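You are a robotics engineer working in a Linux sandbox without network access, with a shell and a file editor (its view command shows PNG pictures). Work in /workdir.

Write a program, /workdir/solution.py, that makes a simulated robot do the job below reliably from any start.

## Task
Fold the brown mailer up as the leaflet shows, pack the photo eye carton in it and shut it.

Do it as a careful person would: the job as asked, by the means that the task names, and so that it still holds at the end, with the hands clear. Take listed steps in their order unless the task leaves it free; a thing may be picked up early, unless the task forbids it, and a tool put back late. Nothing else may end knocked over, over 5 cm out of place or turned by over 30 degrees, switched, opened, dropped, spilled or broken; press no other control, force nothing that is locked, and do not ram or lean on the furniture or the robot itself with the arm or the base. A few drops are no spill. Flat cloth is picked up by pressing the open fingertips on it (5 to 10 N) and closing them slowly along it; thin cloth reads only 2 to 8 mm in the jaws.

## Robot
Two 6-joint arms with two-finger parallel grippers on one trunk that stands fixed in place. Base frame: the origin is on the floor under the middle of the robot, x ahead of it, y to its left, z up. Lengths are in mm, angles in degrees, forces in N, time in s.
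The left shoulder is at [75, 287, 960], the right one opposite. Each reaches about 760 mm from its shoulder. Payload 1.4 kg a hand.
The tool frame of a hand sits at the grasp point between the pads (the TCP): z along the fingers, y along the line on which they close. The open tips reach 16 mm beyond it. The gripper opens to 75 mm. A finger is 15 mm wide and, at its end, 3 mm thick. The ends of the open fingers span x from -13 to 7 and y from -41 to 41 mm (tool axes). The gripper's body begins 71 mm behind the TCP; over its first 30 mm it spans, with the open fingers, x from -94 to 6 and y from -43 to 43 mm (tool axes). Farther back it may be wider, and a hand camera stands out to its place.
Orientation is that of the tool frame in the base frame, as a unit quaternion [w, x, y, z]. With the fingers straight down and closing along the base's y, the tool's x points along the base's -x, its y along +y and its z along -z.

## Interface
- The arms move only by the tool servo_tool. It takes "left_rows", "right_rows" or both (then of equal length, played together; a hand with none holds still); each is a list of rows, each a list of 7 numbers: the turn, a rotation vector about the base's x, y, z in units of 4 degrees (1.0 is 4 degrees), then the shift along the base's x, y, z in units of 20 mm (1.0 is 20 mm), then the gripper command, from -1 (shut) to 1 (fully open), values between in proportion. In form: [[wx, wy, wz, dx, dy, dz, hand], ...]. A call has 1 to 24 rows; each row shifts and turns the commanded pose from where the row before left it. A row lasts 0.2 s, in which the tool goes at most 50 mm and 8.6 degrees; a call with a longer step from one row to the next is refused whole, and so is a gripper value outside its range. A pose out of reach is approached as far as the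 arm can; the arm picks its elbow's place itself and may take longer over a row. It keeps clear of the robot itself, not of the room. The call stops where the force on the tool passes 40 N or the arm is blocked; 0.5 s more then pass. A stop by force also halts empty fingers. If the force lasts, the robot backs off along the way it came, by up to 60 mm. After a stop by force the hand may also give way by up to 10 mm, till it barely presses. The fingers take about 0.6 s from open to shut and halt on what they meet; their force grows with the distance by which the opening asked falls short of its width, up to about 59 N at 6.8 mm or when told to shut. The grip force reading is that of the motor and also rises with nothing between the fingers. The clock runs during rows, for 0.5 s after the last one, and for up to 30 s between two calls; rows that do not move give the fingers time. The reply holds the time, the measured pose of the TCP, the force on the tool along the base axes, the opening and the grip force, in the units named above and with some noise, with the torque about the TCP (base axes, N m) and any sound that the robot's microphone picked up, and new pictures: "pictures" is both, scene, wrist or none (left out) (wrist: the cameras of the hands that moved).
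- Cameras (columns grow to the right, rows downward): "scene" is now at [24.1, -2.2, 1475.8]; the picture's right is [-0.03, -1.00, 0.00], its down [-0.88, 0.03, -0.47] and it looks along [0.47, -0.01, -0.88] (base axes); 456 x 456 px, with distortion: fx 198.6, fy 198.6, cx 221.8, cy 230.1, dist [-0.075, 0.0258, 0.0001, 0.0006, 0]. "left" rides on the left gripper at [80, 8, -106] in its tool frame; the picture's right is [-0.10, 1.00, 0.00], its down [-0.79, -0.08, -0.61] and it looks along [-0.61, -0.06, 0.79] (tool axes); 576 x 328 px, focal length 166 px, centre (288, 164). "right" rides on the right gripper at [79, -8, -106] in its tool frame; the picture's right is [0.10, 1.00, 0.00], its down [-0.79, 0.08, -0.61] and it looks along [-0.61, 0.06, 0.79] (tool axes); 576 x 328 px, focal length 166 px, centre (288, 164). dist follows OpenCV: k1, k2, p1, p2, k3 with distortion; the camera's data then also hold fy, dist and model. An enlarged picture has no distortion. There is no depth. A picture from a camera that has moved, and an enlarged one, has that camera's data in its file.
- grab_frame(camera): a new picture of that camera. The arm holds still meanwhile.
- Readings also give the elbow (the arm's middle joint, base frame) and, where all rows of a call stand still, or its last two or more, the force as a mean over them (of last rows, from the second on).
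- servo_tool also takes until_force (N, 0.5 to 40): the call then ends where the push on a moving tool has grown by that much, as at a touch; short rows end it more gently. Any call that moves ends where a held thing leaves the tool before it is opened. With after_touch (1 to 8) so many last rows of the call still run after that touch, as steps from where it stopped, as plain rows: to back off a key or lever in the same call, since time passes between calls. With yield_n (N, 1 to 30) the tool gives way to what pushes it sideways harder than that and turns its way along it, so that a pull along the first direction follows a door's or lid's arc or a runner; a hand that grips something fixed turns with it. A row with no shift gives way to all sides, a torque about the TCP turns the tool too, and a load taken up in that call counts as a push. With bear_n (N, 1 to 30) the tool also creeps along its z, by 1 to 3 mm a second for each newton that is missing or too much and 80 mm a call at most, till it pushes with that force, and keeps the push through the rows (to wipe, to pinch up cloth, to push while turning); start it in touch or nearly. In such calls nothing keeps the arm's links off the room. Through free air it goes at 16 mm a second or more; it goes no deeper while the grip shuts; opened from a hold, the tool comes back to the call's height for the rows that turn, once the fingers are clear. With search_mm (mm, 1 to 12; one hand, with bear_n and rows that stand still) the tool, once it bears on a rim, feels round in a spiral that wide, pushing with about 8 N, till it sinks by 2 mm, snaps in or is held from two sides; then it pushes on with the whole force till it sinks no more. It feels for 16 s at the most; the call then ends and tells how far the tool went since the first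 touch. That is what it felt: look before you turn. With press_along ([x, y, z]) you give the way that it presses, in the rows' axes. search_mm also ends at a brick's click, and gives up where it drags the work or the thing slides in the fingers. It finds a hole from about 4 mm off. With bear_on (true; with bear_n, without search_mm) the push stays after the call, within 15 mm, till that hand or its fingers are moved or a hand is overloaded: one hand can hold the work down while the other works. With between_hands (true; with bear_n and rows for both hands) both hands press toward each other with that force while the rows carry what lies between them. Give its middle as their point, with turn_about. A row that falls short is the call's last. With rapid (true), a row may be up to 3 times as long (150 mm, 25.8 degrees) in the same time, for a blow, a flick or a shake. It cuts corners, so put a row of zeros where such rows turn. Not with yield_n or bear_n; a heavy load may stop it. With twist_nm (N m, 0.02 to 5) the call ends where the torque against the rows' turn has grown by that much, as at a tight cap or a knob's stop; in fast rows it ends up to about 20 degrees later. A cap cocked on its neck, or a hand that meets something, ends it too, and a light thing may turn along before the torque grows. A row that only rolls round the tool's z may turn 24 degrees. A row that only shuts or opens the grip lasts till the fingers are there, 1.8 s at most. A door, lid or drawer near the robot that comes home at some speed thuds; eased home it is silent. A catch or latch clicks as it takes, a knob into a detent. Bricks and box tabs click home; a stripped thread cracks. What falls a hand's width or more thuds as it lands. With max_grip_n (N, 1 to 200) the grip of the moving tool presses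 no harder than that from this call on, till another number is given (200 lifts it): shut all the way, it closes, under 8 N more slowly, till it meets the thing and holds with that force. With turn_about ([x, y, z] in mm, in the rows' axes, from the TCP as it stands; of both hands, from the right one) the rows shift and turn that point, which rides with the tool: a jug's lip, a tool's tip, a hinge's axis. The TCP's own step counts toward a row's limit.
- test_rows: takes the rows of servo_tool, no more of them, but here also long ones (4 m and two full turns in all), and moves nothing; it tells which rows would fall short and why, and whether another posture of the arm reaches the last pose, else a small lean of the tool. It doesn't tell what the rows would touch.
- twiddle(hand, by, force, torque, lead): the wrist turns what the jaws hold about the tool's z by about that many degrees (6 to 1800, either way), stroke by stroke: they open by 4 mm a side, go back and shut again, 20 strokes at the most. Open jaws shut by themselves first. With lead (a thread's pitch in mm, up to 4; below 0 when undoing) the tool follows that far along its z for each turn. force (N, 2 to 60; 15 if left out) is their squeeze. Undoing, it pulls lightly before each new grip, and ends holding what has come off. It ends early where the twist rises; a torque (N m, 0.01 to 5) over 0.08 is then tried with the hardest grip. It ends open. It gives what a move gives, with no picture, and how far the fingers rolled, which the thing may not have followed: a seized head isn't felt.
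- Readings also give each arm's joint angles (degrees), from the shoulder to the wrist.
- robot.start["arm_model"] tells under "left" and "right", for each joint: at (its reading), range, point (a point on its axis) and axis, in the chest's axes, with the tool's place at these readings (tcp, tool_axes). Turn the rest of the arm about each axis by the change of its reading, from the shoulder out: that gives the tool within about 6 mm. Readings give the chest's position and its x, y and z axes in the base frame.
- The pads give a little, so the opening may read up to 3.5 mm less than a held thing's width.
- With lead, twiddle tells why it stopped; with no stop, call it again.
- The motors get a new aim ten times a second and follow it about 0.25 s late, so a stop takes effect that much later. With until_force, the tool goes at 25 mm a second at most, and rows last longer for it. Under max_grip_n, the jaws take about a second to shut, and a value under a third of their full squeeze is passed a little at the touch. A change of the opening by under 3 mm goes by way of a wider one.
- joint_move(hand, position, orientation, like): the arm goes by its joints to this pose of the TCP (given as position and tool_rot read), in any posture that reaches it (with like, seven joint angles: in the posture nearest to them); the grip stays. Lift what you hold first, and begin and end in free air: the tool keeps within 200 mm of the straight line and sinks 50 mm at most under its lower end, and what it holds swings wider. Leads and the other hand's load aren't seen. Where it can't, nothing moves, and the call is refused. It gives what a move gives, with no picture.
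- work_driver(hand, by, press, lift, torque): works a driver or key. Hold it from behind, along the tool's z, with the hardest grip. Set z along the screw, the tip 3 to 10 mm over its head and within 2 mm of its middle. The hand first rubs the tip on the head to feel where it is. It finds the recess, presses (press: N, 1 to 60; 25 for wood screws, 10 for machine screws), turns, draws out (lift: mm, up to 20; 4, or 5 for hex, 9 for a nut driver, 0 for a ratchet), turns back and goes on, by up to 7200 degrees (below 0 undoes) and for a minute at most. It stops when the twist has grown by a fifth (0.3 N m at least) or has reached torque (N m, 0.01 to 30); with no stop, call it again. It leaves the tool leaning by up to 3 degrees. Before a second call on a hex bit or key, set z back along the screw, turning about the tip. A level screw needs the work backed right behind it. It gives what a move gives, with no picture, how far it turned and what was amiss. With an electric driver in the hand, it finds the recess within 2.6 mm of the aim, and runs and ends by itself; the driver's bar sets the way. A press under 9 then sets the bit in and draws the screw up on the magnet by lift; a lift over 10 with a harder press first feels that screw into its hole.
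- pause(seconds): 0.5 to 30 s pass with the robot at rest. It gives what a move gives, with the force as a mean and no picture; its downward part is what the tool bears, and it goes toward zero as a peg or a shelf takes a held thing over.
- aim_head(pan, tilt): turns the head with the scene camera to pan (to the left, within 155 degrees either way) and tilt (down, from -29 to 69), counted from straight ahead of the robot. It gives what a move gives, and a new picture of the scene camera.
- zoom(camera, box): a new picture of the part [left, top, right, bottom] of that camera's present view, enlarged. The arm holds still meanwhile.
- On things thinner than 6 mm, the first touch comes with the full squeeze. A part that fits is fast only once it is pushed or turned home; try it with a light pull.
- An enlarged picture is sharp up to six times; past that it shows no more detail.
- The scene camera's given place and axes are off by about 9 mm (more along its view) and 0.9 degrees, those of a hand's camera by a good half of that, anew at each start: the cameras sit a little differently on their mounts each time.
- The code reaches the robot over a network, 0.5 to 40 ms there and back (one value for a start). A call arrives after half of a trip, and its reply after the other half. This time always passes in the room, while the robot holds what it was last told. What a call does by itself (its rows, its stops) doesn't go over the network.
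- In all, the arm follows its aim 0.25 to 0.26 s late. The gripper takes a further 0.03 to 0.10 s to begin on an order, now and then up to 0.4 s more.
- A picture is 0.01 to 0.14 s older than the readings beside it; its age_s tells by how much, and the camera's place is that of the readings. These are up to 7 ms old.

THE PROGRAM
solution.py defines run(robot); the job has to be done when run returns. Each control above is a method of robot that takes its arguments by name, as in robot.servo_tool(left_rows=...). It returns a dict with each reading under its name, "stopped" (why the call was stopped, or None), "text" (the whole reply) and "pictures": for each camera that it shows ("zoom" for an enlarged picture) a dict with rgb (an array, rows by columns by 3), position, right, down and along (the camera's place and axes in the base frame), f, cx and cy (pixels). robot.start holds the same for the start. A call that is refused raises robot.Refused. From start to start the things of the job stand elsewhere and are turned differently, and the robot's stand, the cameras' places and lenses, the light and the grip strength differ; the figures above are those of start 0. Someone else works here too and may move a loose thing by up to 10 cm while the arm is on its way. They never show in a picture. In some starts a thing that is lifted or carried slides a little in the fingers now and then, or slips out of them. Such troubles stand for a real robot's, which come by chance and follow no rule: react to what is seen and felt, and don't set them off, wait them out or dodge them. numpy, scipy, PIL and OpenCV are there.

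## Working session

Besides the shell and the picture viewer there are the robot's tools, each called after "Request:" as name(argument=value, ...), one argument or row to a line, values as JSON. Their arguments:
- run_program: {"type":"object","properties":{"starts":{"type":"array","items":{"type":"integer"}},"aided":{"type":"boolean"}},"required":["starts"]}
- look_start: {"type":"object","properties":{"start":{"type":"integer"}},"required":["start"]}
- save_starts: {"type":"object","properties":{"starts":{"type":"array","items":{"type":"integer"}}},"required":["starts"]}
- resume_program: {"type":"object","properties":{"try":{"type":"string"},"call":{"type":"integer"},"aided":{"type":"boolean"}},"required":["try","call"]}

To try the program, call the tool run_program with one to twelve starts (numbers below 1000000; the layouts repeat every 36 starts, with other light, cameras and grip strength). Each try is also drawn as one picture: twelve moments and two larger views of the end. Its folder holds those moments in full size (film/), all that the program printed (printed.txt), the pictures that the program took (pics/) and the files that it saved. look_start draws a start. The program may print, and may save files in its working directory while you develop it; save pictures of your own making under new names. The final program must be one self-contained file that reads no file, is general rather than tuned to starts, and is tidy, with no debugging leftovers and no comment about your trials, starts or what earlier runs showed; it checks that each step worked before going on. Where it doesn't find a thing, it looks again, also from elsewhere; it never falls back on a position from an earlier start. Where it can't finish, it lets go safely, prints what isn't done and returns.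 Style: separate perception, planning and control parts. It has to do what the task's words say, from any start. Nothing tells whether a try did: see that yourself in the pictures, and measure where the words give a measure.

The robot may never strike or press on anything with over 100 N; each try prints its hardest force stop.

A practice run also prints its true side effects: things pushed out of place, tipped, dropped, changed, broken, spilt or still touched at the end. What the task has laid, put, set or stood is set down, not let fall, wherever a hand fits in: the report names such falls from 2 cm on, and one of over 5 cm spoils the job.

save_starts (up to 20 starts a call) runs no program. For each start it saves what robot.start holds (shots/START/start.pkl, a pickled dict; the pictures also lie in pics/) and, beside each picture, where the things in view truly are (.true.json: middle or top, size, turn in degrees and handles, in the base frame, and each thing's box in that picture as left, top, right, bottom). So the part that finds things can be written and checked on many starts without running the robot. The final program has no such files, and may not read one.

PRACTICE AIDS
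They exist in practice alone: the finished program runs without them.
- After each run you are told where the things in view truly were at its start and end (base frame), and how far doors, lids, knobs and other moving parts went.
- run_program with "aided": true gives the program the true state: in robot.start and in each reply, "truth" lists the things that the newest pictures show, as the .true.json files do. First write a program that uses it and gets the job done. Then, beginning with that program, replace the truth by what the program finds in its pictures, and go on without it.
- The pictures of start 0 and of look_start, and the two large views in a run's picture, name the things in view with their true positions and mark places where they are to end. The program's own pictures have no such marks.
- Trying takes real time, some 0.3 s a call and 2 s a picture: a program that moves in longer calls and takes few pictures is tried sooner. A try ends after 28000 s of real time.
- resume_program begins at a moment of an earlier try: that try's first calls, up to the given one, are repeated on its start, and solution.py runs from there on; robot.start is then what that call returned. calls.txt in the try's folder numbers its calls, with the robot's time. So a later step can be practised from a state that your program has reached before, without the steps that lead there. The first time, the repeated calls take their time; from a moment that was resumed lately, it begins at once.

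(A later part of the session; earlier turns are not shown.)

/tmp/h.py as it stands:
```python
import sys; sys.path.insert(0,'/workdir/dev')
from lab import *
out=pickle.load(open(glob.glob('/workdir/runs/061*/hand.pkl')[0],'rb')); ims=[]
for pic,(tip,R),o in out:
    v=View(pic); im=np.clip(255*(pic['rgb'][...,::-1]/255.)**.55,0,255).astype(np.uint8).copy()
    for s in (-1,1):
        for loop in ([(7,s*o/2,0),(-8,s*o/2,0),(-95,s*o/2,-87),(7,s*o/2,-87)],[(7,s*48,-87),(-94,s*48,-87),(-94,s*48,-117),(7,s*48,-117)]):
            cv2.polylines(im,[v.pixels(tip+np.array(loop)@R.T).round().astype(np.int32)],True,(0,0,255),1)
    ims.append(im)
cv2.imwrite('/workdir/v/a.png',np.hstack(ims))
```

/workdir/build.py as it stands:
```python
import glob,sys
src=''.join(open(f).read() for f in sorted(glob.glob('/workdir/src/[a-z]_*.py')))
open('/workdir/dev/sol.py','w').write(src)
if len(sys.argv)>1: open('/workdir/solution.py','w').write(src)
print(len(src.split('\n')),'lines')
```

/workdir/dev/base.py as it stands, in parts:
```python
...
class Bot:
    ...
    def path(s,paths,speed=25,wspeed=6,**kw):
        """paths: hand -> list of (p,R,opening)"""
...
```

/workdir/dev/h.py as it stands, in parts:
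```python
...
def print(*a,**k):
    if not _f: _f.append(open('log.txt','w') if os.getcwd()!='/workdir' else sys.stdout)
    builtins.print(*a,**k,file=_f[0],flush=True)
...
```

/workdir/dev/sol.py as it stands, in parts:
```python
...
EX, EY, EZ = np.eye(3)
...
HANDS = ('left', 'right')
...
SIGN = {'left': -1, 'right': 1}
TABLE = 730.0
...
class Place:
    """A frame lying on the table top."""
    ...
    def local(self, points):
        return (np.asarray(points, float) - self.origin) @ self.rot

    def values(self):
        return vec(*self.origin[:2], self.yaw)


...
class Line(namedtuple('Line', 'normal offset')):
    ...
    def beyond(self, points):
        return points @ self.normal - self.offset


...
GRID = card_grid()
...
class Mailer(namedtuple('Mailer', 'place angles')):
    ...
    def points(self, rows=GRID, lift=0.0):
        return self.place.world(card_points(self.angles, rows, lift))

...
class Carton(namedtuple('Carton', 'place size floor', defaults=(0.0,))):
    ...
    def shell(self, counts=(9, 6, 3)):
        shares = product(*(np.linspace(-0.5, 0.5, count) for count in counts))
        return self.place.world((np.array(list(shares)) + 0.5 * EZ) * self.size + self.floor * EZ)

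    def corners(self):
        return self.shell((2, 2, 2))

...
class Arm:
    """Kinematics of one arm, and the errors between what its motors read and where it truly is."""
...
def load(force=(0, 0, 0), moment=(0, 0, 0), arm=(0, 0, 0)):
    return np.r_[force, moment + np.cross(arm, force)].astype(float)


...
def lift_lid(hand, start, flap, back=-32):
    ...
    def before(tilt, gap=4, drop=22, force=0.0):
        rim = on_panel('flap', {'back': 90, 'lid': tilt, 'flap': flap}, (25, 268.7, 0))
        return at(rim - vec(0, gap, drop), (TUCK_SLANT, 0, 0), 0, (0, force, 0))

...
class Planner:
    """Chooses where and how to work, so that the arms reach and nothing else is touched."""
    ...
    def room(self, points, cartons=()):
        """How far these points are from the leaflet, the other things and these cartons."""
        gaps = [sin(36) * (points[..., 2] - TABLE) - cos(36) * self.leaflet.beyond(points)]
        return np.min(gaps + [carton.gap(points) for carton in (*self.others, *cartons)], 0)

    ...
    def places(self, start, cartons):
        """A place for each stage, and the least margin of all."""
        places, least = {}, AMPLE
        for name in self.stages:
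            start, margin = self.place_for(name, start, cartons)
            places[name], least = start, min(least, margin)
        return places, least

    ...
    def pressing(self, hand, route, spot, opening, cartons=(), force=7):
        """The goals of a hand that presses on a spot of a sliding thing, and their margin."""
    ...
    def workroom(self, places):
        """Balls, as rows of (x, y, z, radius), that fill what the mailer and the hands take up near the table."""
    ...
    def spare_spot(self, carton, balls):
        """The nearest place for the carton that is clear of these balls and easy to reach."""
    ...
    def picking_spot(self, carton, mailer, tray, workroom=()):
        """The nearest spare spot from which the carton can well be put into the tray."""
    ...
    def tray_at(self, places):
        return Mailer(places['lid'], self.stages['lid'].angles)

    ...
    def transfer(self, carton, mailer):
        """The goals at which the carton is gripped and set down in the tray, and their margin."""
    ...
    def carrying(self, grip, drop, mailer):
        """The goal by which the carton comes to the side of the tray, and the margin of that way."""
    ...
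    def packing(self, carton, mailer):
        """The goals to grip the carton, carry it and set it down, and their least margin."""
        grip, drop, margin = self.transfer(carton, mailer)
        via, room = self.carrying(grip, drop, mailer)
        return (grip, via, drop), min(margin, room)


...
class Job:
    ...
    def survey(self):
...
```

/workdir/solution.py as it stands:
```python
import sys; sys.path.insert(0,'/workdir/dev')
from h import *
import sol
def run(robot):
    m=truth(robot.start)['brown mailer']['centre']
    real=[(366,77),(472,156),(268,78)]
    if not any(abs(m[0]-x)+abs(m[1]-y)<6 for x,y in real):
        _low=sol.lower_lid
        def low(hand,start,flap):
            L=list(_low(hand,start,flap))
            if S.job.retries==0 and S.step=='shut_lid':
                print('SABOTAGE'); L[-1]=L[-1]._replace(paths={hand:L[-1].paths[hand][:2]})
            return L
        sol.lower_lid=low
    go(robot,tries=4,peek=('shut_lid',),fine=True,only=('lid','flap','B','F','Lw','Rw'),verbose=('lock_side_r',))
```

```bash
cd /workdir && sed -i 's/(25, 268.7, 0)/(25, 265, 0)/' src/e_strokes.py && python3 build.py && cat > dev/troom.py <<'EOF'
import sys,pickle,time
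sys.path.insert(0,'/workdir/dev')
from sol import *
np.set_printoptions(precision=0,suppress=True,linewidth=200)
D=pickle.load(open('/workdir/data/survey.pkl','rb'))
arms={h:Arm(h,(60,-300*SIGN[h],960)) for h in HANDS}
for k in map(int,sys.argv[1:]):
    m,e,l,y,g=D[k]; t=time.time()
    P=Planner(arms,e,l,[g] if g else [])
    s=f'{k} c{y.place.values()}'
    for it in range(3):
        pl,mg=P.places(m.place,[y]); s+=f' m{mg:.2f}'
        p0,m0=(pl,mg) if mg>0.75 else P.places(m.place,[])
        pk=P.packing(y,P.tray_at(pl))[1]; s+=f'/{m0:.2f} pk{pk:.2f}'
        if m0<mg+0.2 and pk>0.35: break
        tg=P.picking_spot(y,m,P.tray_at(p0),P.workroom(p0))
        if np.linalg.norm(tg.origin-y.place.origin)<25: s+=' stay'; break
        route=P.route(y._replace(place=Place(0,0,0)).shell()-TABLE*EZ,y.place,tg,[m])
        _,pm=P.pressing('right',route,(0,0,26),24,[m],5)
        rm=min(P.room(y._replace(place=r).shell(),[m]).min() for r in route)
        y=y._replace(place=tg); s+=f' ->{tg.values()} e{e.beyond(y.corners()).min():.0f} press{pm:.1f} room{rm:.0f}'
    print(s,'lid',pl['lid'].values(),f'{time.time()-t:.0f}s',flush=True)
EOF
export OMP_NUM_THREADS=1 OPENBLAS_NUM_THREADS=1
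(timeout 400 python3 dev/troom.py 0 1 2 3 4 5 6 7 8 > /tmp/a.txt 2>&1 &) ; timeout 400 python3 dev/troom.py 9 10 11 12 13 14 15 16 17 > /tmp/b.txt 2>&1; sleep 5; cat /tmp/a.txt /tmp/b.txt
```

```text
2419 lines
0 c[ 556. -113.   79.] m0.70/1.15 pk0.33 ->[ 576. -253.   54.] e31 press2.0 room4 m1.15/1.15 pk0.47 lid [362.  65. -83.] 52s
1 c[ 647. -161.   32.] m0.76/0.76 pk0.35 stay lid [374. 118. -88.] 23s
2 c[ 544. -202.  112.] m0.93/0.93 pk0.75 lid [362.  77. -83.] 15s
3 c[ 604. -201.   88.] m1.06/1.06 pk-2.06 ->[ 564. -281.   63.] e41 press2.0 room17 m1.06/1.06 pk0.63 lid [386.  61. -88.] 32s
4 c[ 656. -115.   37.] m0.82/0.82 pk0.23 ->[ 616. -175.   37.] e29 press1.6 room56 m0.82/0.82 pk0.34 stay lid [386. 100. -90.] 40s
5 c[ 582. -106.   32.] m0.60/1.05 pk0.31 ->[ 642. -146.   20.] e90 press2.0 room64 m1.05/1.05 pk0.21 stay lid [374.  64. -88.] 53s
6 c[645. -66.  63.] m0.34/0.34 pk0.08 ->[ 645. -146.   22.] e37 press1.2 room53 m0.34/0.34 pk0.35 stay lid [362. 154. -88.] 94s
7 c[562. -64.  78.] m0.67/1.15 pk0.21 ->[ 602. -104.   78.] e108 press2.0 room9 m1.15/1.15 pk-0.32 stay lid [362.  82. -84.] 62s
8 c[ 586. -181.    7.] m0.97/0.97 pk0.47 lid [374.  59. -89.] 12s
9 c[ 564. -155.   36.] m0.56/1.31 pk0.47 ->[ 564. -255.   26.] e59 press2.0 room18 m1.31/1.31 pk0.63 lid [374.  58. -90.] 48s
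10 c[ 521. -163.   28.] m0.09/1.37 pk0.68 ->[ 581. -263.   28.] e30 press2.0 room100 m1.37/1.37 pk0.47 lid [386.  61. -88.] 60s
11 c[ 515. -275.  168.] m0.10/1.06 pk0.69 ->[ 575. -335.  183.] e33 press2.0 room20 m1.06/1.06 pk0.56 lid [362.  60. -84.] 47s
12 c[ 544. -134.   71.] m0.55/0.82 pk0.63 ->[ 564. -234.   71.] e30 press2.0 room60 m0.82/0.82 pk0.63 lid [374.  63. -89.] 43s
13 c[547. -69.  51.] m-0.39/0.92 pk0.47 ->[ 647. -189.   25.] e39 press2.0 room62 m0.92/0.92 pk0.28 stay lid [386.  96. -90.] 63s
14 c[ 551. -171.  118.] m0.62/1.40 pk0.71 ->[ 591. -271.  143.] e38 press2.0 room56 m1.40/1.40 pk0.47 lid [362.  77. -82.] 53s
15 c[ 676. -108.   36.] m0.78/0.78 pk0.01 ->[ 636. -168.   17.] e36 press0.4 room48 m0.78/0.78 pk0.47 lid [374. 116. -89.] 41s
```

```bash
cd /workdir && cat /tmp/a.txt | tail -2; cat > dev/t7.py <<'EOF'
import sys,pickle,time
sys.path.insert(0,'/workdir/dev')
from sol import *
np.set_printoptions(precision=0,suppress=True,linewidth=200)
D=pickle.load(open('/workdir/data/survey.pkl','rb'))
arms={h:Arm(h,(60,-300*SIGN[h],960)) for h in HANDS}
k=int(sys.argv[1])
m,e,l,y,g=D[k]
P=Planner(arms,e,l,[g] if g else [])
print('green',g.place.values() if g else None,'edge',e, 'mailer', m.place.values())
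p0,m0=P.places(m.place,[])
tray=P.tray_at(p0); print(tray.place.values())
W=P.workroom(p0)
for wr in (W,()):
  for clear in (60,80,100,120):
    around = [(*point, radius) for card, radius in ((m, 20), (tray, clear)) for point in card.points(GRID[::7])] if len(wr) else [(*point, clear) for point in tray.points(GRID[::7])]
    spot=P.spare_spot(y,np.array([*wr,*around]))
    c=y._replace(place=spot)
    grip,drop,m1=P.transfer(c,tray); via,m2=P.carrying(grip,drop,tray)
    print(clear,spot.values(),f'{m1:.2f} {m2:.2f}',tray.place.local(grip.tip),tray.place.local(via.tip))
EOF
export OMP_NUM_THREADS=1 OPENBLAS_NUM_THREADS=1
(timeout 200 python3 dev/t7.py 5 > /tmp/a.txt 2>&1 &) ; timeout 200 python3 dev/t7.py 7; sleep 3; cat /tmp/a.txt
```

```text
7 c[562. -64.  78.] m0.67/1.15 pk0.21 ->[ 602. -104.   78.] e108 press2.0 room9 m1.15/1.15 pk-0.32 stay lid [362.  82. -84.] 62s
8 c[ 586. -181.    7.] m0.97/0.97 pk0.47 lid [374.  59. -89.] 12s
green [638.  52.  49.] edge Line(normal=array([1., 1., 0.]), offset=np.float64(196.03728768790916)) mailer [387. 132. -56.]
[362.  82. -84.]
60 [ 602. -104.   78.] -0.32 1.22 [211. 218.   8.] [192.  61.  54.]
80 [ 602. -104.   78.] -0.32 1.22 [211. 218.   8.] [192.  61.  54.]
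100 [ 602. -104.   78.] -0.32 1.22 [211. 218.   8.] [192.  61.  54.]
120 [ 602. -104.   78.] -0.32 1.22 [211. 218.   8.] [192.  61.  54.]
60 [ 522. -104.   28.] 0.63 1.50 [202. 138.   8.] [312. 141.  56.]
80 [ 522. -104.   28.] 0.63 1.50 [202. 138.   8.] [312. 141.  56.]
100 [ 522. -124.   28.] 0.63 1.50 [222. 136.   8.] [312. 141.  56.]
120 [ 542. -144.   28.] 0.63 1.50 [244. 153.   8.] [312. 141.  56.]
green [684.  27.  50.] edge Line(normal=array([1., 1., 0.]), offset=np.float64(202.63509242030278)) mailer [405. 137. -58.]
[374.  64. -88.]
60 [ 642. -146.   20.] 0.21 1.50 [217. 262.   8.] [222. 141.  56.]
80 [ 642. -146.   20.] 0.21 1.50 [217. 262.   8.] [222. 141.  56.]
100 [ 642. -146.   20.] 0.21 1.50 [217. 262.   8.] [222. 141.  56.]
120 [ 642. -146.   20.] 0.21 1.50 [217. 262.   8.] [222. 141.  56.]
60 [ 522. -106.   20.] 0.63 1.27 [174. 144.   8.] [282. 141.  56.]
80 [ 542. -126.   20.] 0.63 1.27 [194. 163.   8.] [282. 141.  56.]
100 [ 542. -126.   32.] 0.63 1.27 [194. 163.   8.] [282. 141.  56.]
120 [ 562. -146.   26.] 0.47 1.50 [215. 182.   8.] [252. 141.  56.]
```

```bash
cd /workdir && cat src/g_ctl.py && cat sum.sh && sed -n 1,200p dev/h.py
```

```text
# ----------------------------------------------------------------------------------- control

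class Hands:
    """Moves the fingertips along true paths in spite of soft, sticky joints."""

    def __init__(self, robot):
        self.robot, self.reply, self.clicks, self.adrift = robot, robot.start, 0, set()
        self.arms, self.command, self.goal, self.bias = {}, {}, {}, {}
        for hand in HANDS:
            points = robot.start['arm_model'][hand]['point']
            self.arms[hand] = Arm(hand, vec(*points[0][:2], points[1][2]) + robot.start['chest position'])
            self.restart(hand, self.opening(hand))

    def restart(self, hand, opening):
        """Take the present pose as the command, as the robot does at the start and after a stop."""
        self.command[hand] = *self.read_pose(hand), opening
        self.goal[hand] = Goal(*self.pose(hand), opening, NO_FORCE)
        self.bias[hand] = np.zeros(6)

    def read_pose(self, hand):
        w, x, y, z = self.reply[hand + '_tool_rot']
        rot = Rotation.from_quat([x, y, z, w]).as_matrix()
        return self.reply[hand + '_position'] + rot @ TIP, rot

    def joints(self, hand):
        """The joint readings, refined by the finer reading of the tip's place."""
        arm, q = self.arms[hand], np.delete(self.reply[hand + '_joint angles'], 2)
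        levers = np.radians(arm.levers(q))
        return q + levers @ np.linalg.solve(levers.T @ levers + 4 * np.eye(3), self.read_pose(hand)[0] - arm.forward(q)[0])

    def lead(self, hand):
        return self.arms[hand].inverse(*self.command[hand][:2])[0] - self.joints(hand)

    def pose(self, hand):
        return self.arms[hand].true_pose(self.joints(hand), self.lead(hand))

    def tip(self, hand):
        return self.pose(hand)[0]

    def opening(self, hand):
        return self.reply[hand + '_opening']

    def send(self, steps):
        """Play lists of (joint command, opening), one list for each hand and all of one length."""
        aims = [{hand: (*self.arms[hand].forward(np.clip(q, Arm.LOW + 0.5, Arm.HIGH - 0.5)), opening)
                 for hand, (q, opening) in zip(steps, step)} for step in zip(*steps.values())]
        while aims:
            aims = self.subdivide(aims)
            batch, aims = aims[:24], aims[24:]
            last, rows = dict(self.command), {hand + '_rows': [] for hand in batch[0]}
            for aim in batch:
                for hand in batch[0]:
                    rows[hand + '_rows'].append(self.row(last[hand], aim.get(hand, last[hand])))
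                last.update(aim)
            self.reply = self.robot.servo_tool(**rows, pictures='none')
            self.command = last
            self.clicks += self.reply['text'].count('click')
            slip = re.search(r'row (\d+).*left the tool', self.reply['stopped'] or '')
            self.adrift.update(HANDS if self.reply['stopped'] or 'would meet' in self.reply['text'] else ())
            if slip:
                # The stop has dropped both commands, so take them up again where they were.
                done = int(slip.group(1)) - 1
                aims = [{**last, **batch[done]}] + batch[done + 1:] + aims
                self.command = {hand: (*self.read_pose(hand), aims[0][hand][2]) for hand in HANDS}
            elif self.reply['stopped'] or 'would meet' in self.reply['text']:
                for hand in HANDS:
                    self.restart(hand, self.command[hand][2])
                raise Failure(self.reply['stopped']) if self.reply['stopped'] else TooNear('an arm came too near to the robot')

    def subdivide(self, aims):
        """The same way in steps that are short enough for a row."""
        last, way = dict(self.command), []
        for aim in aims:
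            count = max(self.pieces(last[hand], end, 44.01, 8.01) for hand, end in aim.items())
            for s in np.arange(1, count + 1) / count:
                way.append({hand: (last[hand][0] + (tip - last[hand][0]) * s, blend(last[hand][1], rot, s),
                                   last[hand][2] + (opening - last[hand][2]) * s)
                            for hand, (tip, rot, opening) in aim.items()})
            last.update(aim)
        return way

    @staticmethod
    def pieces(start, end, length, angle):
        return int(np.ceil(max(np.linalg.norm(end[0] - start[0]) / length,
                               np.linalg.norm(to_rotvec(end[1] @ start[1].T)) / angle, 1)))

    @staticmethod
    def row(start, end):
        shift = end[0] - end[1] @ TIP - start[0] + start[1] @ TIP
        return [*map(float, to_rotvec(end[1] @ start[1].T) / 4), *map(float, shift / 20),
                float(np.clip(end[2] / 37.5 - 1, -1, 1))]

    def follow(self, paths, speed=20, spin=6, bias=0.0):
        """Run through lists of goals; the command leads each joint by its friction and its load."""
        steps = {hand: [] for hand in paths}
        last = {hand: self.arms[hand].readings(*self.pose(hand))[0] for hand in paths}
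        for index in range(max(map(len, paths.values()))):
            ends = {hand: path[min(index, len(path) - 1)] for hand, path in paths.items()}
            count = max(max(self.pieces(self.goal[hand], end, speed, spin),
                            int(np.linalg.norm((end.force - self.goal[hand].force)[:3]) / 4))
                        for hand, end in ends.items())
            for hand, end in ends.items():
                arm = self.arms[hand]
                end = end._replace(force=arm.bearable(arm.readings(end.tip, end.rot)[0], end.force))
                for share in np.arange(1, count + 1) / count:
                    goal = partway(self.goal[hand], end, share)
                    q, _ = arm.readings(goal.tip, goal.rot)
                    lead = (arm.friction(q, goal.force) + Arm.PLAY) * np.tanh((q - last[hand]) / 0.12)
                    steps[hand].append((q + lead + arm.give(q, goal.force) + bias, goal.opening))
                    last[hand] = q
                self.goal[hand], self.bias[hand] = end, bias + np.zeros(6)
        self.send(steps)

    def track(self, hand, goals, step, reach=28):
        """Go through goals in short steps, leading the command by what the card has held back so far."""
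        arm = self.arms[hand]
        for end in goals:
            start = self.goal[hand]
            count = max(self.pieces(start, end, step, step), int(abs(end.opening - start.opening) / 6))
            for share in np.arange(1, count + 1) / count:
                goal = partway(start, end, share)
                self.follow({hand: [goal]}, bias=self.bias[hand])
                q = arm.readings(goal.tip, goal.rot)[0]
                bias = self.bias[hand] + 0.7 * (q - arm.readings(*self.pose(hand))[0])
                self.bias[hand] = bias * min(1, reach / np.linalg.norm(np.radians(bias) @ arm.levers(q)),
                                             0.25 * reach / np.abs(bias).max())
                if np.linalg.norm(self.tip(hand) - goal.tip) > reach:
                    raise Failure('the card does not give way')

    def anchor(self, hand):
        """Take the tip's present place as its goal; gives the pose that it truly has."""
        tip, rot = self.pose(hand)
        self.goal[hand], self.bias[hand] = self.goal[hand]._replace(tip=tip), np.zeros(6)
        return self.goal[hand]._replace(rot=rot)

    def settle(self, hand, tolerance, tries=4):
        """In free air, work off the error that the joints' friction has left."""
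        arm, goal = self.arms[hand], self.goal[hand]
        for _ in range(tries):
            tip, rot = self.pose(hand)
            if np.linalg.norm(goal.tip - tip) < tolerance:
                break
            q = self.joints(hand)
            missing = arm.readings(goal.tip, goal.rot)[0] - arm.readings(tip, rot)[0]
            lead, way, friction = self.lead(hand), np.sign(missing), arm.friction(q)
            start = np.where(lead * way > 0.6 * friction, np.minimum(lead * way, 1.5 * friction), 0.85 * friction)
            self.send({hand: [(q + np.where(np.abs(missing) > 0.08, missing + way * start, 0.5 * lead), goal.opening)]})

    def play(self, strokes):
        """Carry out strokes that are given in the base frame."""
        for item in strokes:
            hand, goals = next(iter(item.paths.items()))
            if item.track:
                self.track(hand, goals, item.track)
            else:
                self.follow(item.paths, item.speed, item.spin)
            if item.settle:
                self.settle(hand, item.settle)

    def hover(self, paths, *heights):
        self.follow({hand: [raised(goals[0], height)._replace(force=NO_FORCE) for height in heights]
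                     for hand, goals in paths.items()}, speed=35, spin=8)

    def drag(self, paths):
        """Press down at the start of each path, slide along it, make up for the lag and lift off."""
        self.follow({hand: [goals[0]._replace(force=share * goals[0].force * np.r_[EZ, 0, 0, 0]) for share in (0, 1)]
                     for hand, goals in paths.items()}, speed=8)
        self.follow(paths, speed=8, spin=3)
        for _ in range(2):
            self.follow({hand: [moved(self.goal[hand], *(goals[-1].tip - self.tip(hand)) * LEVEL)]
                         for hand, goals in paths.items()}, speed=5)
        rests = {hand: self.anchor(hand)._replace(force=NO_FORCE) for hand in paths}
        self.follow({hand: [rest, raised(rest, 15), raised(rest, 80)] for hand, rest in rests.items()})

    def park(self, *hands):
        paths = {hand: [PARK[hand]] for hand in hands if np.linalg.norm(self.goal[hand].tip - PARK[hand].tip) > 1}
        if paths:
            self.follow(paths, speed=35, spin=8)
        for hand in sorted(self.adrift.intersection(hands)):
            # A stop leaves the robot's command uncertain; a move to an absolute pose sets it again.
            tip, rot, _ = self.command[hand]
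            self.reply = self.robot.joint_move(hand=hand, position=list(map(float, tip - rot @ TIP)),
                                               orientation=list(map(float, np.roll(Rotation.from_matrix(rot).as_quat(), 1))),
                                               like=list(map(float, self.reply[hand + '_joint angles'])))
            self.adrift.remove(hand)

    def wait(self, seconds):
        self.reply = self.robot.pause(seconds=seconds)

    def back_off(self, hand, shift=None):
        """Let go of whatever the hand holds or presses, and draw it back: along its fingers, or by a shift."""
        now = Goal(*self.pose(hand), self.command[hand][2], NO_FORCE)
        if np.linalg.norm(now.tip - PARK[hand].tip) > 30:
            loose = now._replace(opening=min(self.opening(hand) + 14, 75) if self.opening(hand) > 1 else 0)
            away = drawn_back(loose, np.clip((TABLE + 100 - now.tip[2]) / max(-now.rot[2, 2], 0.5), 35, 110))
            self.follow({hand: [now, loose, loose, moved(loose, *shift) if shift else away]}, speed=12)


class Eyes:
    """Takes the pictures, and corrects the poses that their cameras report."""

    def __init__(self, robot, hands):
        self.robot, self.hands = robot, hands
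        self.whole, self.correction = View(robot.start['pictures']['scene']), np.zeros(6)

    def aim(self, pan, tilt):
        self.whole = View(self.robot.aim_head(pan=pan, tilt=tilt)['pictures']['scene'])

    def learn(self, change):
        self.correction = self.correction + (change.reshape(2, 3) @ self.whole.rot).ravel()

    def scene(self, points, margin):
        """An enlarged picture of the scene camera that holds these points."""
        pixels, size = self.whole.pixels(points), vec(*self.whole.light.shape[::-1])
        margin *= self.whole.focal[0] / self.whole.depth(points.mean(0))
        half = min(np.ptp(pixels, axis=0).max() / 2 + margin, size.min() / 2)
        middle = np.clip((pixels.min(0) + pixels.max(0)) / 2, half, size - half)
        box = [int(v) for v in (*(middle - half), *(middle + half))]
        view = View(self.robot.zoom(camera='scene', box=box)['pictures']['zoom'])
        view.nudge((self.correction.reshape(2, 3) @ self.whole.rot.T).ravel())
        for hand, arm in self.hands.arms.items():
            centres, radii = arm.spheres(self.hands.joints(hand) + arm.errors[:6])
            view.hide(centres[:14] + arm.errors[12:15], radii[:14])
        return view

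    def wrist(self, hand):
        """A picture of the hand's camera, and the camera's nominal pose on the tool."""
        view, hands = View(self.robot.grab_frame(camera=hand)['pictures'][hand]), self.hands
        tip, rot = hands.read_pose(hand)
        mount = (view.position - tip) @ rot, rot.T @ view.rot
        view.position, view.rot = hands.arms[hand].camera_pose(hands.joints(hand), hands.lead(hand), mount)
        return view, mount
#!/bin/bash
# sum.sh RUN [context]: troubles of a batch
for d in $(ls -dv /workdir/runs/$1_start*); do echo "--- $(basename $d)"; grep -B${2:-1} -E "Trouble|GAVE UP|Traceback|Error| ! [^h]" $d/log.txt | grep -v "^--" | cut -c1-${W:-150}; grep -E "^DONE" $d/log.txt | cut -c1-4 | tr '\n' ' '; tail -2 $d/log.txt | tr '\n' ' '| cut -c1-170; echo; done
"""dev harness: logs estimates against the truth, saves looks and states"""
import sys,pickle,glob,os,time,builtins,traceback
sys.path.insert(0,'/workdir/dev')
import sol
from sol import *
np.set_printoptions(precision=1,suppress=True,linewidth=220)
_f=[]
def print(*a,**k):
    if not _f: _f.append(open('log.txt','w') if os.getcwd()!='/workdir' else sys.stdout)
    builtins.print(*a,**k,file=_f[0],flush=True)
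sol.print=print
TN={'left outer wall':'left outer','left wall top':'left top','left inner wall':'left inner','right outer wall':'right outer','right wall top':'right top','right inner wall':'right inner','front wall':'front','back wall':'back','lid':'lid','tuck flap':'flap','left lid wing':'left wing','right lid wing':'right wing','left front ear':'left front ear','right front ear':'right front ear','left back ear':'left back ear','right back ear':'right back ear'}
AB=dict(zip(TN.values(),'Lo Lt Li Ro Rt Ri F B lid flap Lw Rw LF RF LB RB'.split()))
def truth(r): return {t['name']:t for t in r.get('truth',[])}
def tangles(r):
    T=truth(r); return {a:T['brown mailer '+k]['now'] for k,a in TN.items() if 'brown mailer '+k in T}
def tplace(r):
    T=truth(r); m=T.get('brown mailer')
    if m is None: return None
    A=[(0,0)];B=[m['centre'][:2]]
    for k,v in(('left outer wall',(-93,0)),('right outer wall',(93,0)),('front wall',(0,-56.5)),('back wall',(0,56.5))):
        t=T.get('brown mailer '+k)
        if t: A.append(v);B.append(t['pivot'][:2])
    A=np.array(A,float);B=np.array(B,float); a=A-A.mean(0);b=B-B.mean(0)
    y=np.radians(m['yaw']); s=(a[:,0]*b[:,1]-a[:,1]*b[:,0]).sum()+4000*np.sin(y); c=(a*b).sum()+4000*np.cos(y)
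    yaw=np.degrees(np.arctan2(s,c)); return Place(*(B.mean(0)-turn(EZ,yaw)[:2,:2]@A.mean(0)),yaw)
def extra(r): return [l for l in r['text'].split('\n') if not l.startswith(('left_','right_','chest','head','time','left joints','right joints','stops so far'))]
class S: zoom=None; job=None; gauge=None; n=0; last=None; view=None; share=[]; t0=time.time(); verbose=(); peek=(); step=''; stop=None; keep=True; angles={}
class Rob:
    def __init__(s,robot): s._r=robot; s.start=robot.start; s.Refused=robot.Refused
    def __getattr__(s,k):
        f=getattr(s._r,k)
        def g(**a):
            r=f(**a); S.n+=1; S.last=r; S.angles.update(tangles(r))
            if k=='servo_tool':
                e=extra(r)
                for h in HANDS:
                    push=np.linalg.norm(r[h+'_ft_force']); key=S.step+':'+h[0]
                    if push>32: S.force[key]=max(S.force.get(key,0),round(push))
                if (r['stopped'] or e) and 'left the tool' not in (r['stopped'] or ''): print(f'   #{S.n} !',*[x[:110] for x in e or [r['stopped']]])
            return r
        return g
def gauged(P):
    if P is None or S.gauge is None: return P
    a,b=S.gauge; return Place(*b.world(a.local(P.origin))[:2],P.yaw-a.yaw+b.yaw)
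_blank=Job.find_blank
def find_blank(s):
    r=_blank(s)
    if r and tplace(S.last): S.gauge=(tplace(S.last),s.mailer.place)
    return r
Job.find_blank=find_blank
_fit=sol.measure_mailer
def fit(view,*a):
    r=_fit(view,*a); S.share.append(r[1])
    if len(S.share)==1: S.view=view; S.zoom0=S.zoom
    return r
sol.measure_mailer=fit
_scene=Eyes.scene
def scene(s,*a,**k):
    v=_scene(s,*a,**k); S.zoom=S.last; return v
Eyes.scene=scene
_look=Job.look
def look(s,expected=None,doubtful=(),search=False,**k):
    S.share=[]; start=s.mailer
    try: _look(s,expected,doubtful,search,**k)
    finally:
        P=gauged(tplace(S.last)); A=tangles(S.last); m=s.mailer; t=''
        if P: t=f'err{P.local(m.place.origin)[:2]}{wrap(m.place.yaw-P.yaw):.1f} mv{start.place.local(P.origin)[:2].round()}{wrap(P.yaw-start.place.yaw):.0f} '
        names=[n for n in NAMES[1:] if n in doubtful or n in (expected or ()) and not n.endswith(('top','inner')) or (n in A and abs(A[n]-m.angle(n))>(14 if 'ear' in n or n.endswith(('top','inner')) else 6))]
        t+=' '.join(f"{AB[n]}{m.angle(n):.0f}/{A[n]:.0f}" if n in A else f"{AB[n]}{m.angle(n):.0f}/?" for n in names)
        print(f'#{S.n} look',sys._getframe(1).f_code.co_name,' '.join(f'{x:.2f}' for x in S.share),t)
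        if S.keep and S.view is not None:
            v=S.view; pic=S.zoom0['pictures']['zoom']
            pickle.dump(dict(n=S.n,pic={**pic,'rgb':cv2.imencode('.png',pic['rgb'])[1]},position=v.position,rot=v.rot,hidden=np.packbits(v.hidden),start=(start.place.values(),start.angles),expected=expected,doubtful=doubtful,search=search,true=(P and P.values(),A),est=(m.place.values(),m.angles),step=S.step,who=sys._getframe(1).f_code.co_name),open('looks.pkl','ab'))
Job.look=look
def peek(tag=''):
    j=S.job; r=S.last
    try: j.eyes.scene(j.mailer.bent({'back':60}).points(),10)
    except Exception as e: print('peek failed',e)
    A=tangles(S.last); P=gauged(tplace(S.last)); M=j.mailer.place; T=truth(S.last)
    w=[T['brown mailer '+k]['centre'] for k in ('tuck flap','lid','right lid wing','left lid wing') if 'brown mailer '+k in T]
    if 'back' not in A and w and P: c=tplace(S.last).local(w[0]); A['back']=bearing((c[1]-56.5,c[2]-1.5))
    return ' '.join(f'{AB[k]}={v:.0f}' for k,v in A.items() if abs(v)>1.5 and (not S.only or AB[k] in S.only))+(f' dM{M.local(P.origin)[:2]}{wrap(P.yaw-M.yaw):.0f}' if P else '')
S.only=(); S.fine=False
_play=Hands.play
def play(s,strokes):
    if S.fine and S.step in S.peek: strokes=[it._replace(paths={h:[g]}) for it in strokes for h,gs in it.paths.items() for g in gs]
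    for it in strokes:
        _play(s,[it])
        if S.step in S.verbose or S.step in S.peek:
            h=next(iter(it.paths)); M=S.job.mailer.place; p,R=s.pose(h); g=s.goal[h]; f=vec(SIGN[h],1,1); n=S.n
            print(f' #{n}',h[0],M.local(p)*f,'e',(p-g.tip)@M.rot*f,f'{np.linalg.norm(to_rotvec(R@g.rot.T)):.0f}d o{s.opening(h):.1f} g{s.reply[h+"_grasp_force"]:.0f} f{np.linalg.norm(s.reply[h+"_ft_force"]):.0f}',peek() if S.step in S.peek and not it.settle else '')
Hands.play=play
_send=Hands.send
def send(s,steps):
    try: _send(s,steps)
    except Failure:
        if S.job.mailer:
            M=S.job.mailer.place
            for h in HANDS: f=vec(SIGN[h],1,1); print('   stop',h[0],M.local(s.tip(h))*f,'F',np.array(s.reply[h+'_ft_force'])@M.rot*f,'q',s.joints(h).round(),'in',sys._getframe(1).f_code.co_name)
        raise
Hands.send=send
_track=Hands.track
def track(s,hand,goals,step,*a):
    _track(s,hand,goals,step,*a); S.terr.append(np.linalg.norm(s.tip(hand)-s.goal[hand].tip))
S.terr=[]; S.force={}
Hands.track=track
def save(j):
    r=j.hands.robot; j.hands.robot=j.eyes.robot=None
    try: pickle.dump((j,S.gauge,S.angles),open(f'state{S.n}.pkl','wb'))
    finally: j.hands.robot=j.eyes.robot=r
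_attempt=Job.attempt
class Halt(Exception): pass
def attempt(s,text,step,*a,**k):
    S.step=step+''.join('_'+x[0] for x in a)
    if S.step==S.stop: raise Halt
    save(s); print(f'== #{S.n} {S.step} t{time.time()-S.t0:.0f}')
    if S.tries: k['tries']=S.tries
    return _attempt(s,text,step,*a,**k)
S.tries=None
Job.attempt=attempt
_places=Planner.places
def places(s,start,cartons):
    r=_places(s,start,cartons); print('places',f'd{s.edge.offset:.0f}',len(cartons),*[f'{n[:2]}({p.origin[0]:.0f},{p.origin[1]:.0f},{p.yaw:.0f})' for n,p in r[0].items()],f'{r[1]:.1f}'); return r
Planner.places=places
_carton=sol.find_carton
def carton(view,mask,floor=0.0,last=None):
    c,miss=_carton(view,mask,floor,last); T=truth(S.last).get('photo eye carton')
    if mask is not view.green:
        t=''
        if c and T:
            P=gauged(Place(*T['centre'][:2],T['yaw'])); t=f"err{P.local(c.place.origin)[:2]}{wrap(c.place.yaw-P.yaw,180):.0f} z{T['centre'][2]-730:.0f} tilt{T['tilt']}"
        print(f'#{S.n} carton',sys._getframe(1).f_code.co_name,c and c.place.values().round(),c and c.size[2],f'{miss:.1f}',t)
    return c,miss
sol.find_carton=carton
_transfer=Planner.transfer
def transfer(s,c,m):
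    r=_transfer(s,c,m); print('transfer',f'{r[2]:.1f} back',-r[1].rot[:,2]@m.place.rot,'x',r[1].rot[:,0]@m.place.rot); return r
Planner.transfer=transfer
def go(robot,run=None,n=0,**k):
    for a,b in k.items(): setattr(S,a,b)
    rob=Rob(robot); S.n=n; S.last=robot.start
    if run:
        j,S.gauge,S.angles=pickle.load(open(glob.glob(f'/workdir/runs/{run}/state{n}.pkl')[0],'rb')); j.hands.robot=j.eyes.robot=rob
        j.hands.__dict__.setdefault('adrift',set())
        if j.planner: j.planner.stages=Planner(j.planner.arms,None,None,None).stages
    else: j=Job(rob)
    S.job=j
    if 'prep' in k: k['prep'](j)
    try:
        j.work(); print('DONE',' '.join(f'{AB[k]}={v:.0f}' for k,v in S.angles.items()))
    except Halt: save(j); print(f'== #{S.n} halted')
    except Failure as f: save(j); print('GAVE UP',f,' '.join(f'{AB[k]}={v:.0f}' for k,v in S.angles.items()))
    except Exception: print(traceback.format_exc()[-900:])
    print('track',np.array(S.terr).round().max(initial=0),*[f'{k}{v}' for k,v in S.force.items()])
    print(f'calls {S.n} real {time.time()-S.t0:.0f}s cpu {time.process_time():.0f}s sim {j.hands.reply["time"]:.0f}s')
def pick(robot,*cands,**common):
    def gap(c):
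        j=pickle.load(open(glob.glob(f'/workdir/runs/{c[0]}/state{c[1]}.pkl')[0],'rb'))[0]
        return abs(j.hands.reply['time']-robot.start['time'])+sum(np.abs(np.array(j.hands.reply[h+'_position'])-robot.start[h+'_position']).sum() for h in HANDS)
    c=min(cands,key=gap); go(robot,c[0],c[1],**{**common,**c[2]})
def load_job(robot,run,n,**k):
    for a,b in k.items(): setattr(S,a,b)
    rob=Rob(robot); S.n=n; S.last=robot.start
    j,S.gauge,S.angles=pickle.load(open(f'/workdir/runs/{run}/state{n}.pkl','rb')); j.hands.robot=j.eyes.robot=rob
    j.hands.__dict__.setdefault('adrift',set()); j.planner.stages=Planner(j.planner.arms,None,None,None).stages; S.job=j; S.step='x'; return j
```

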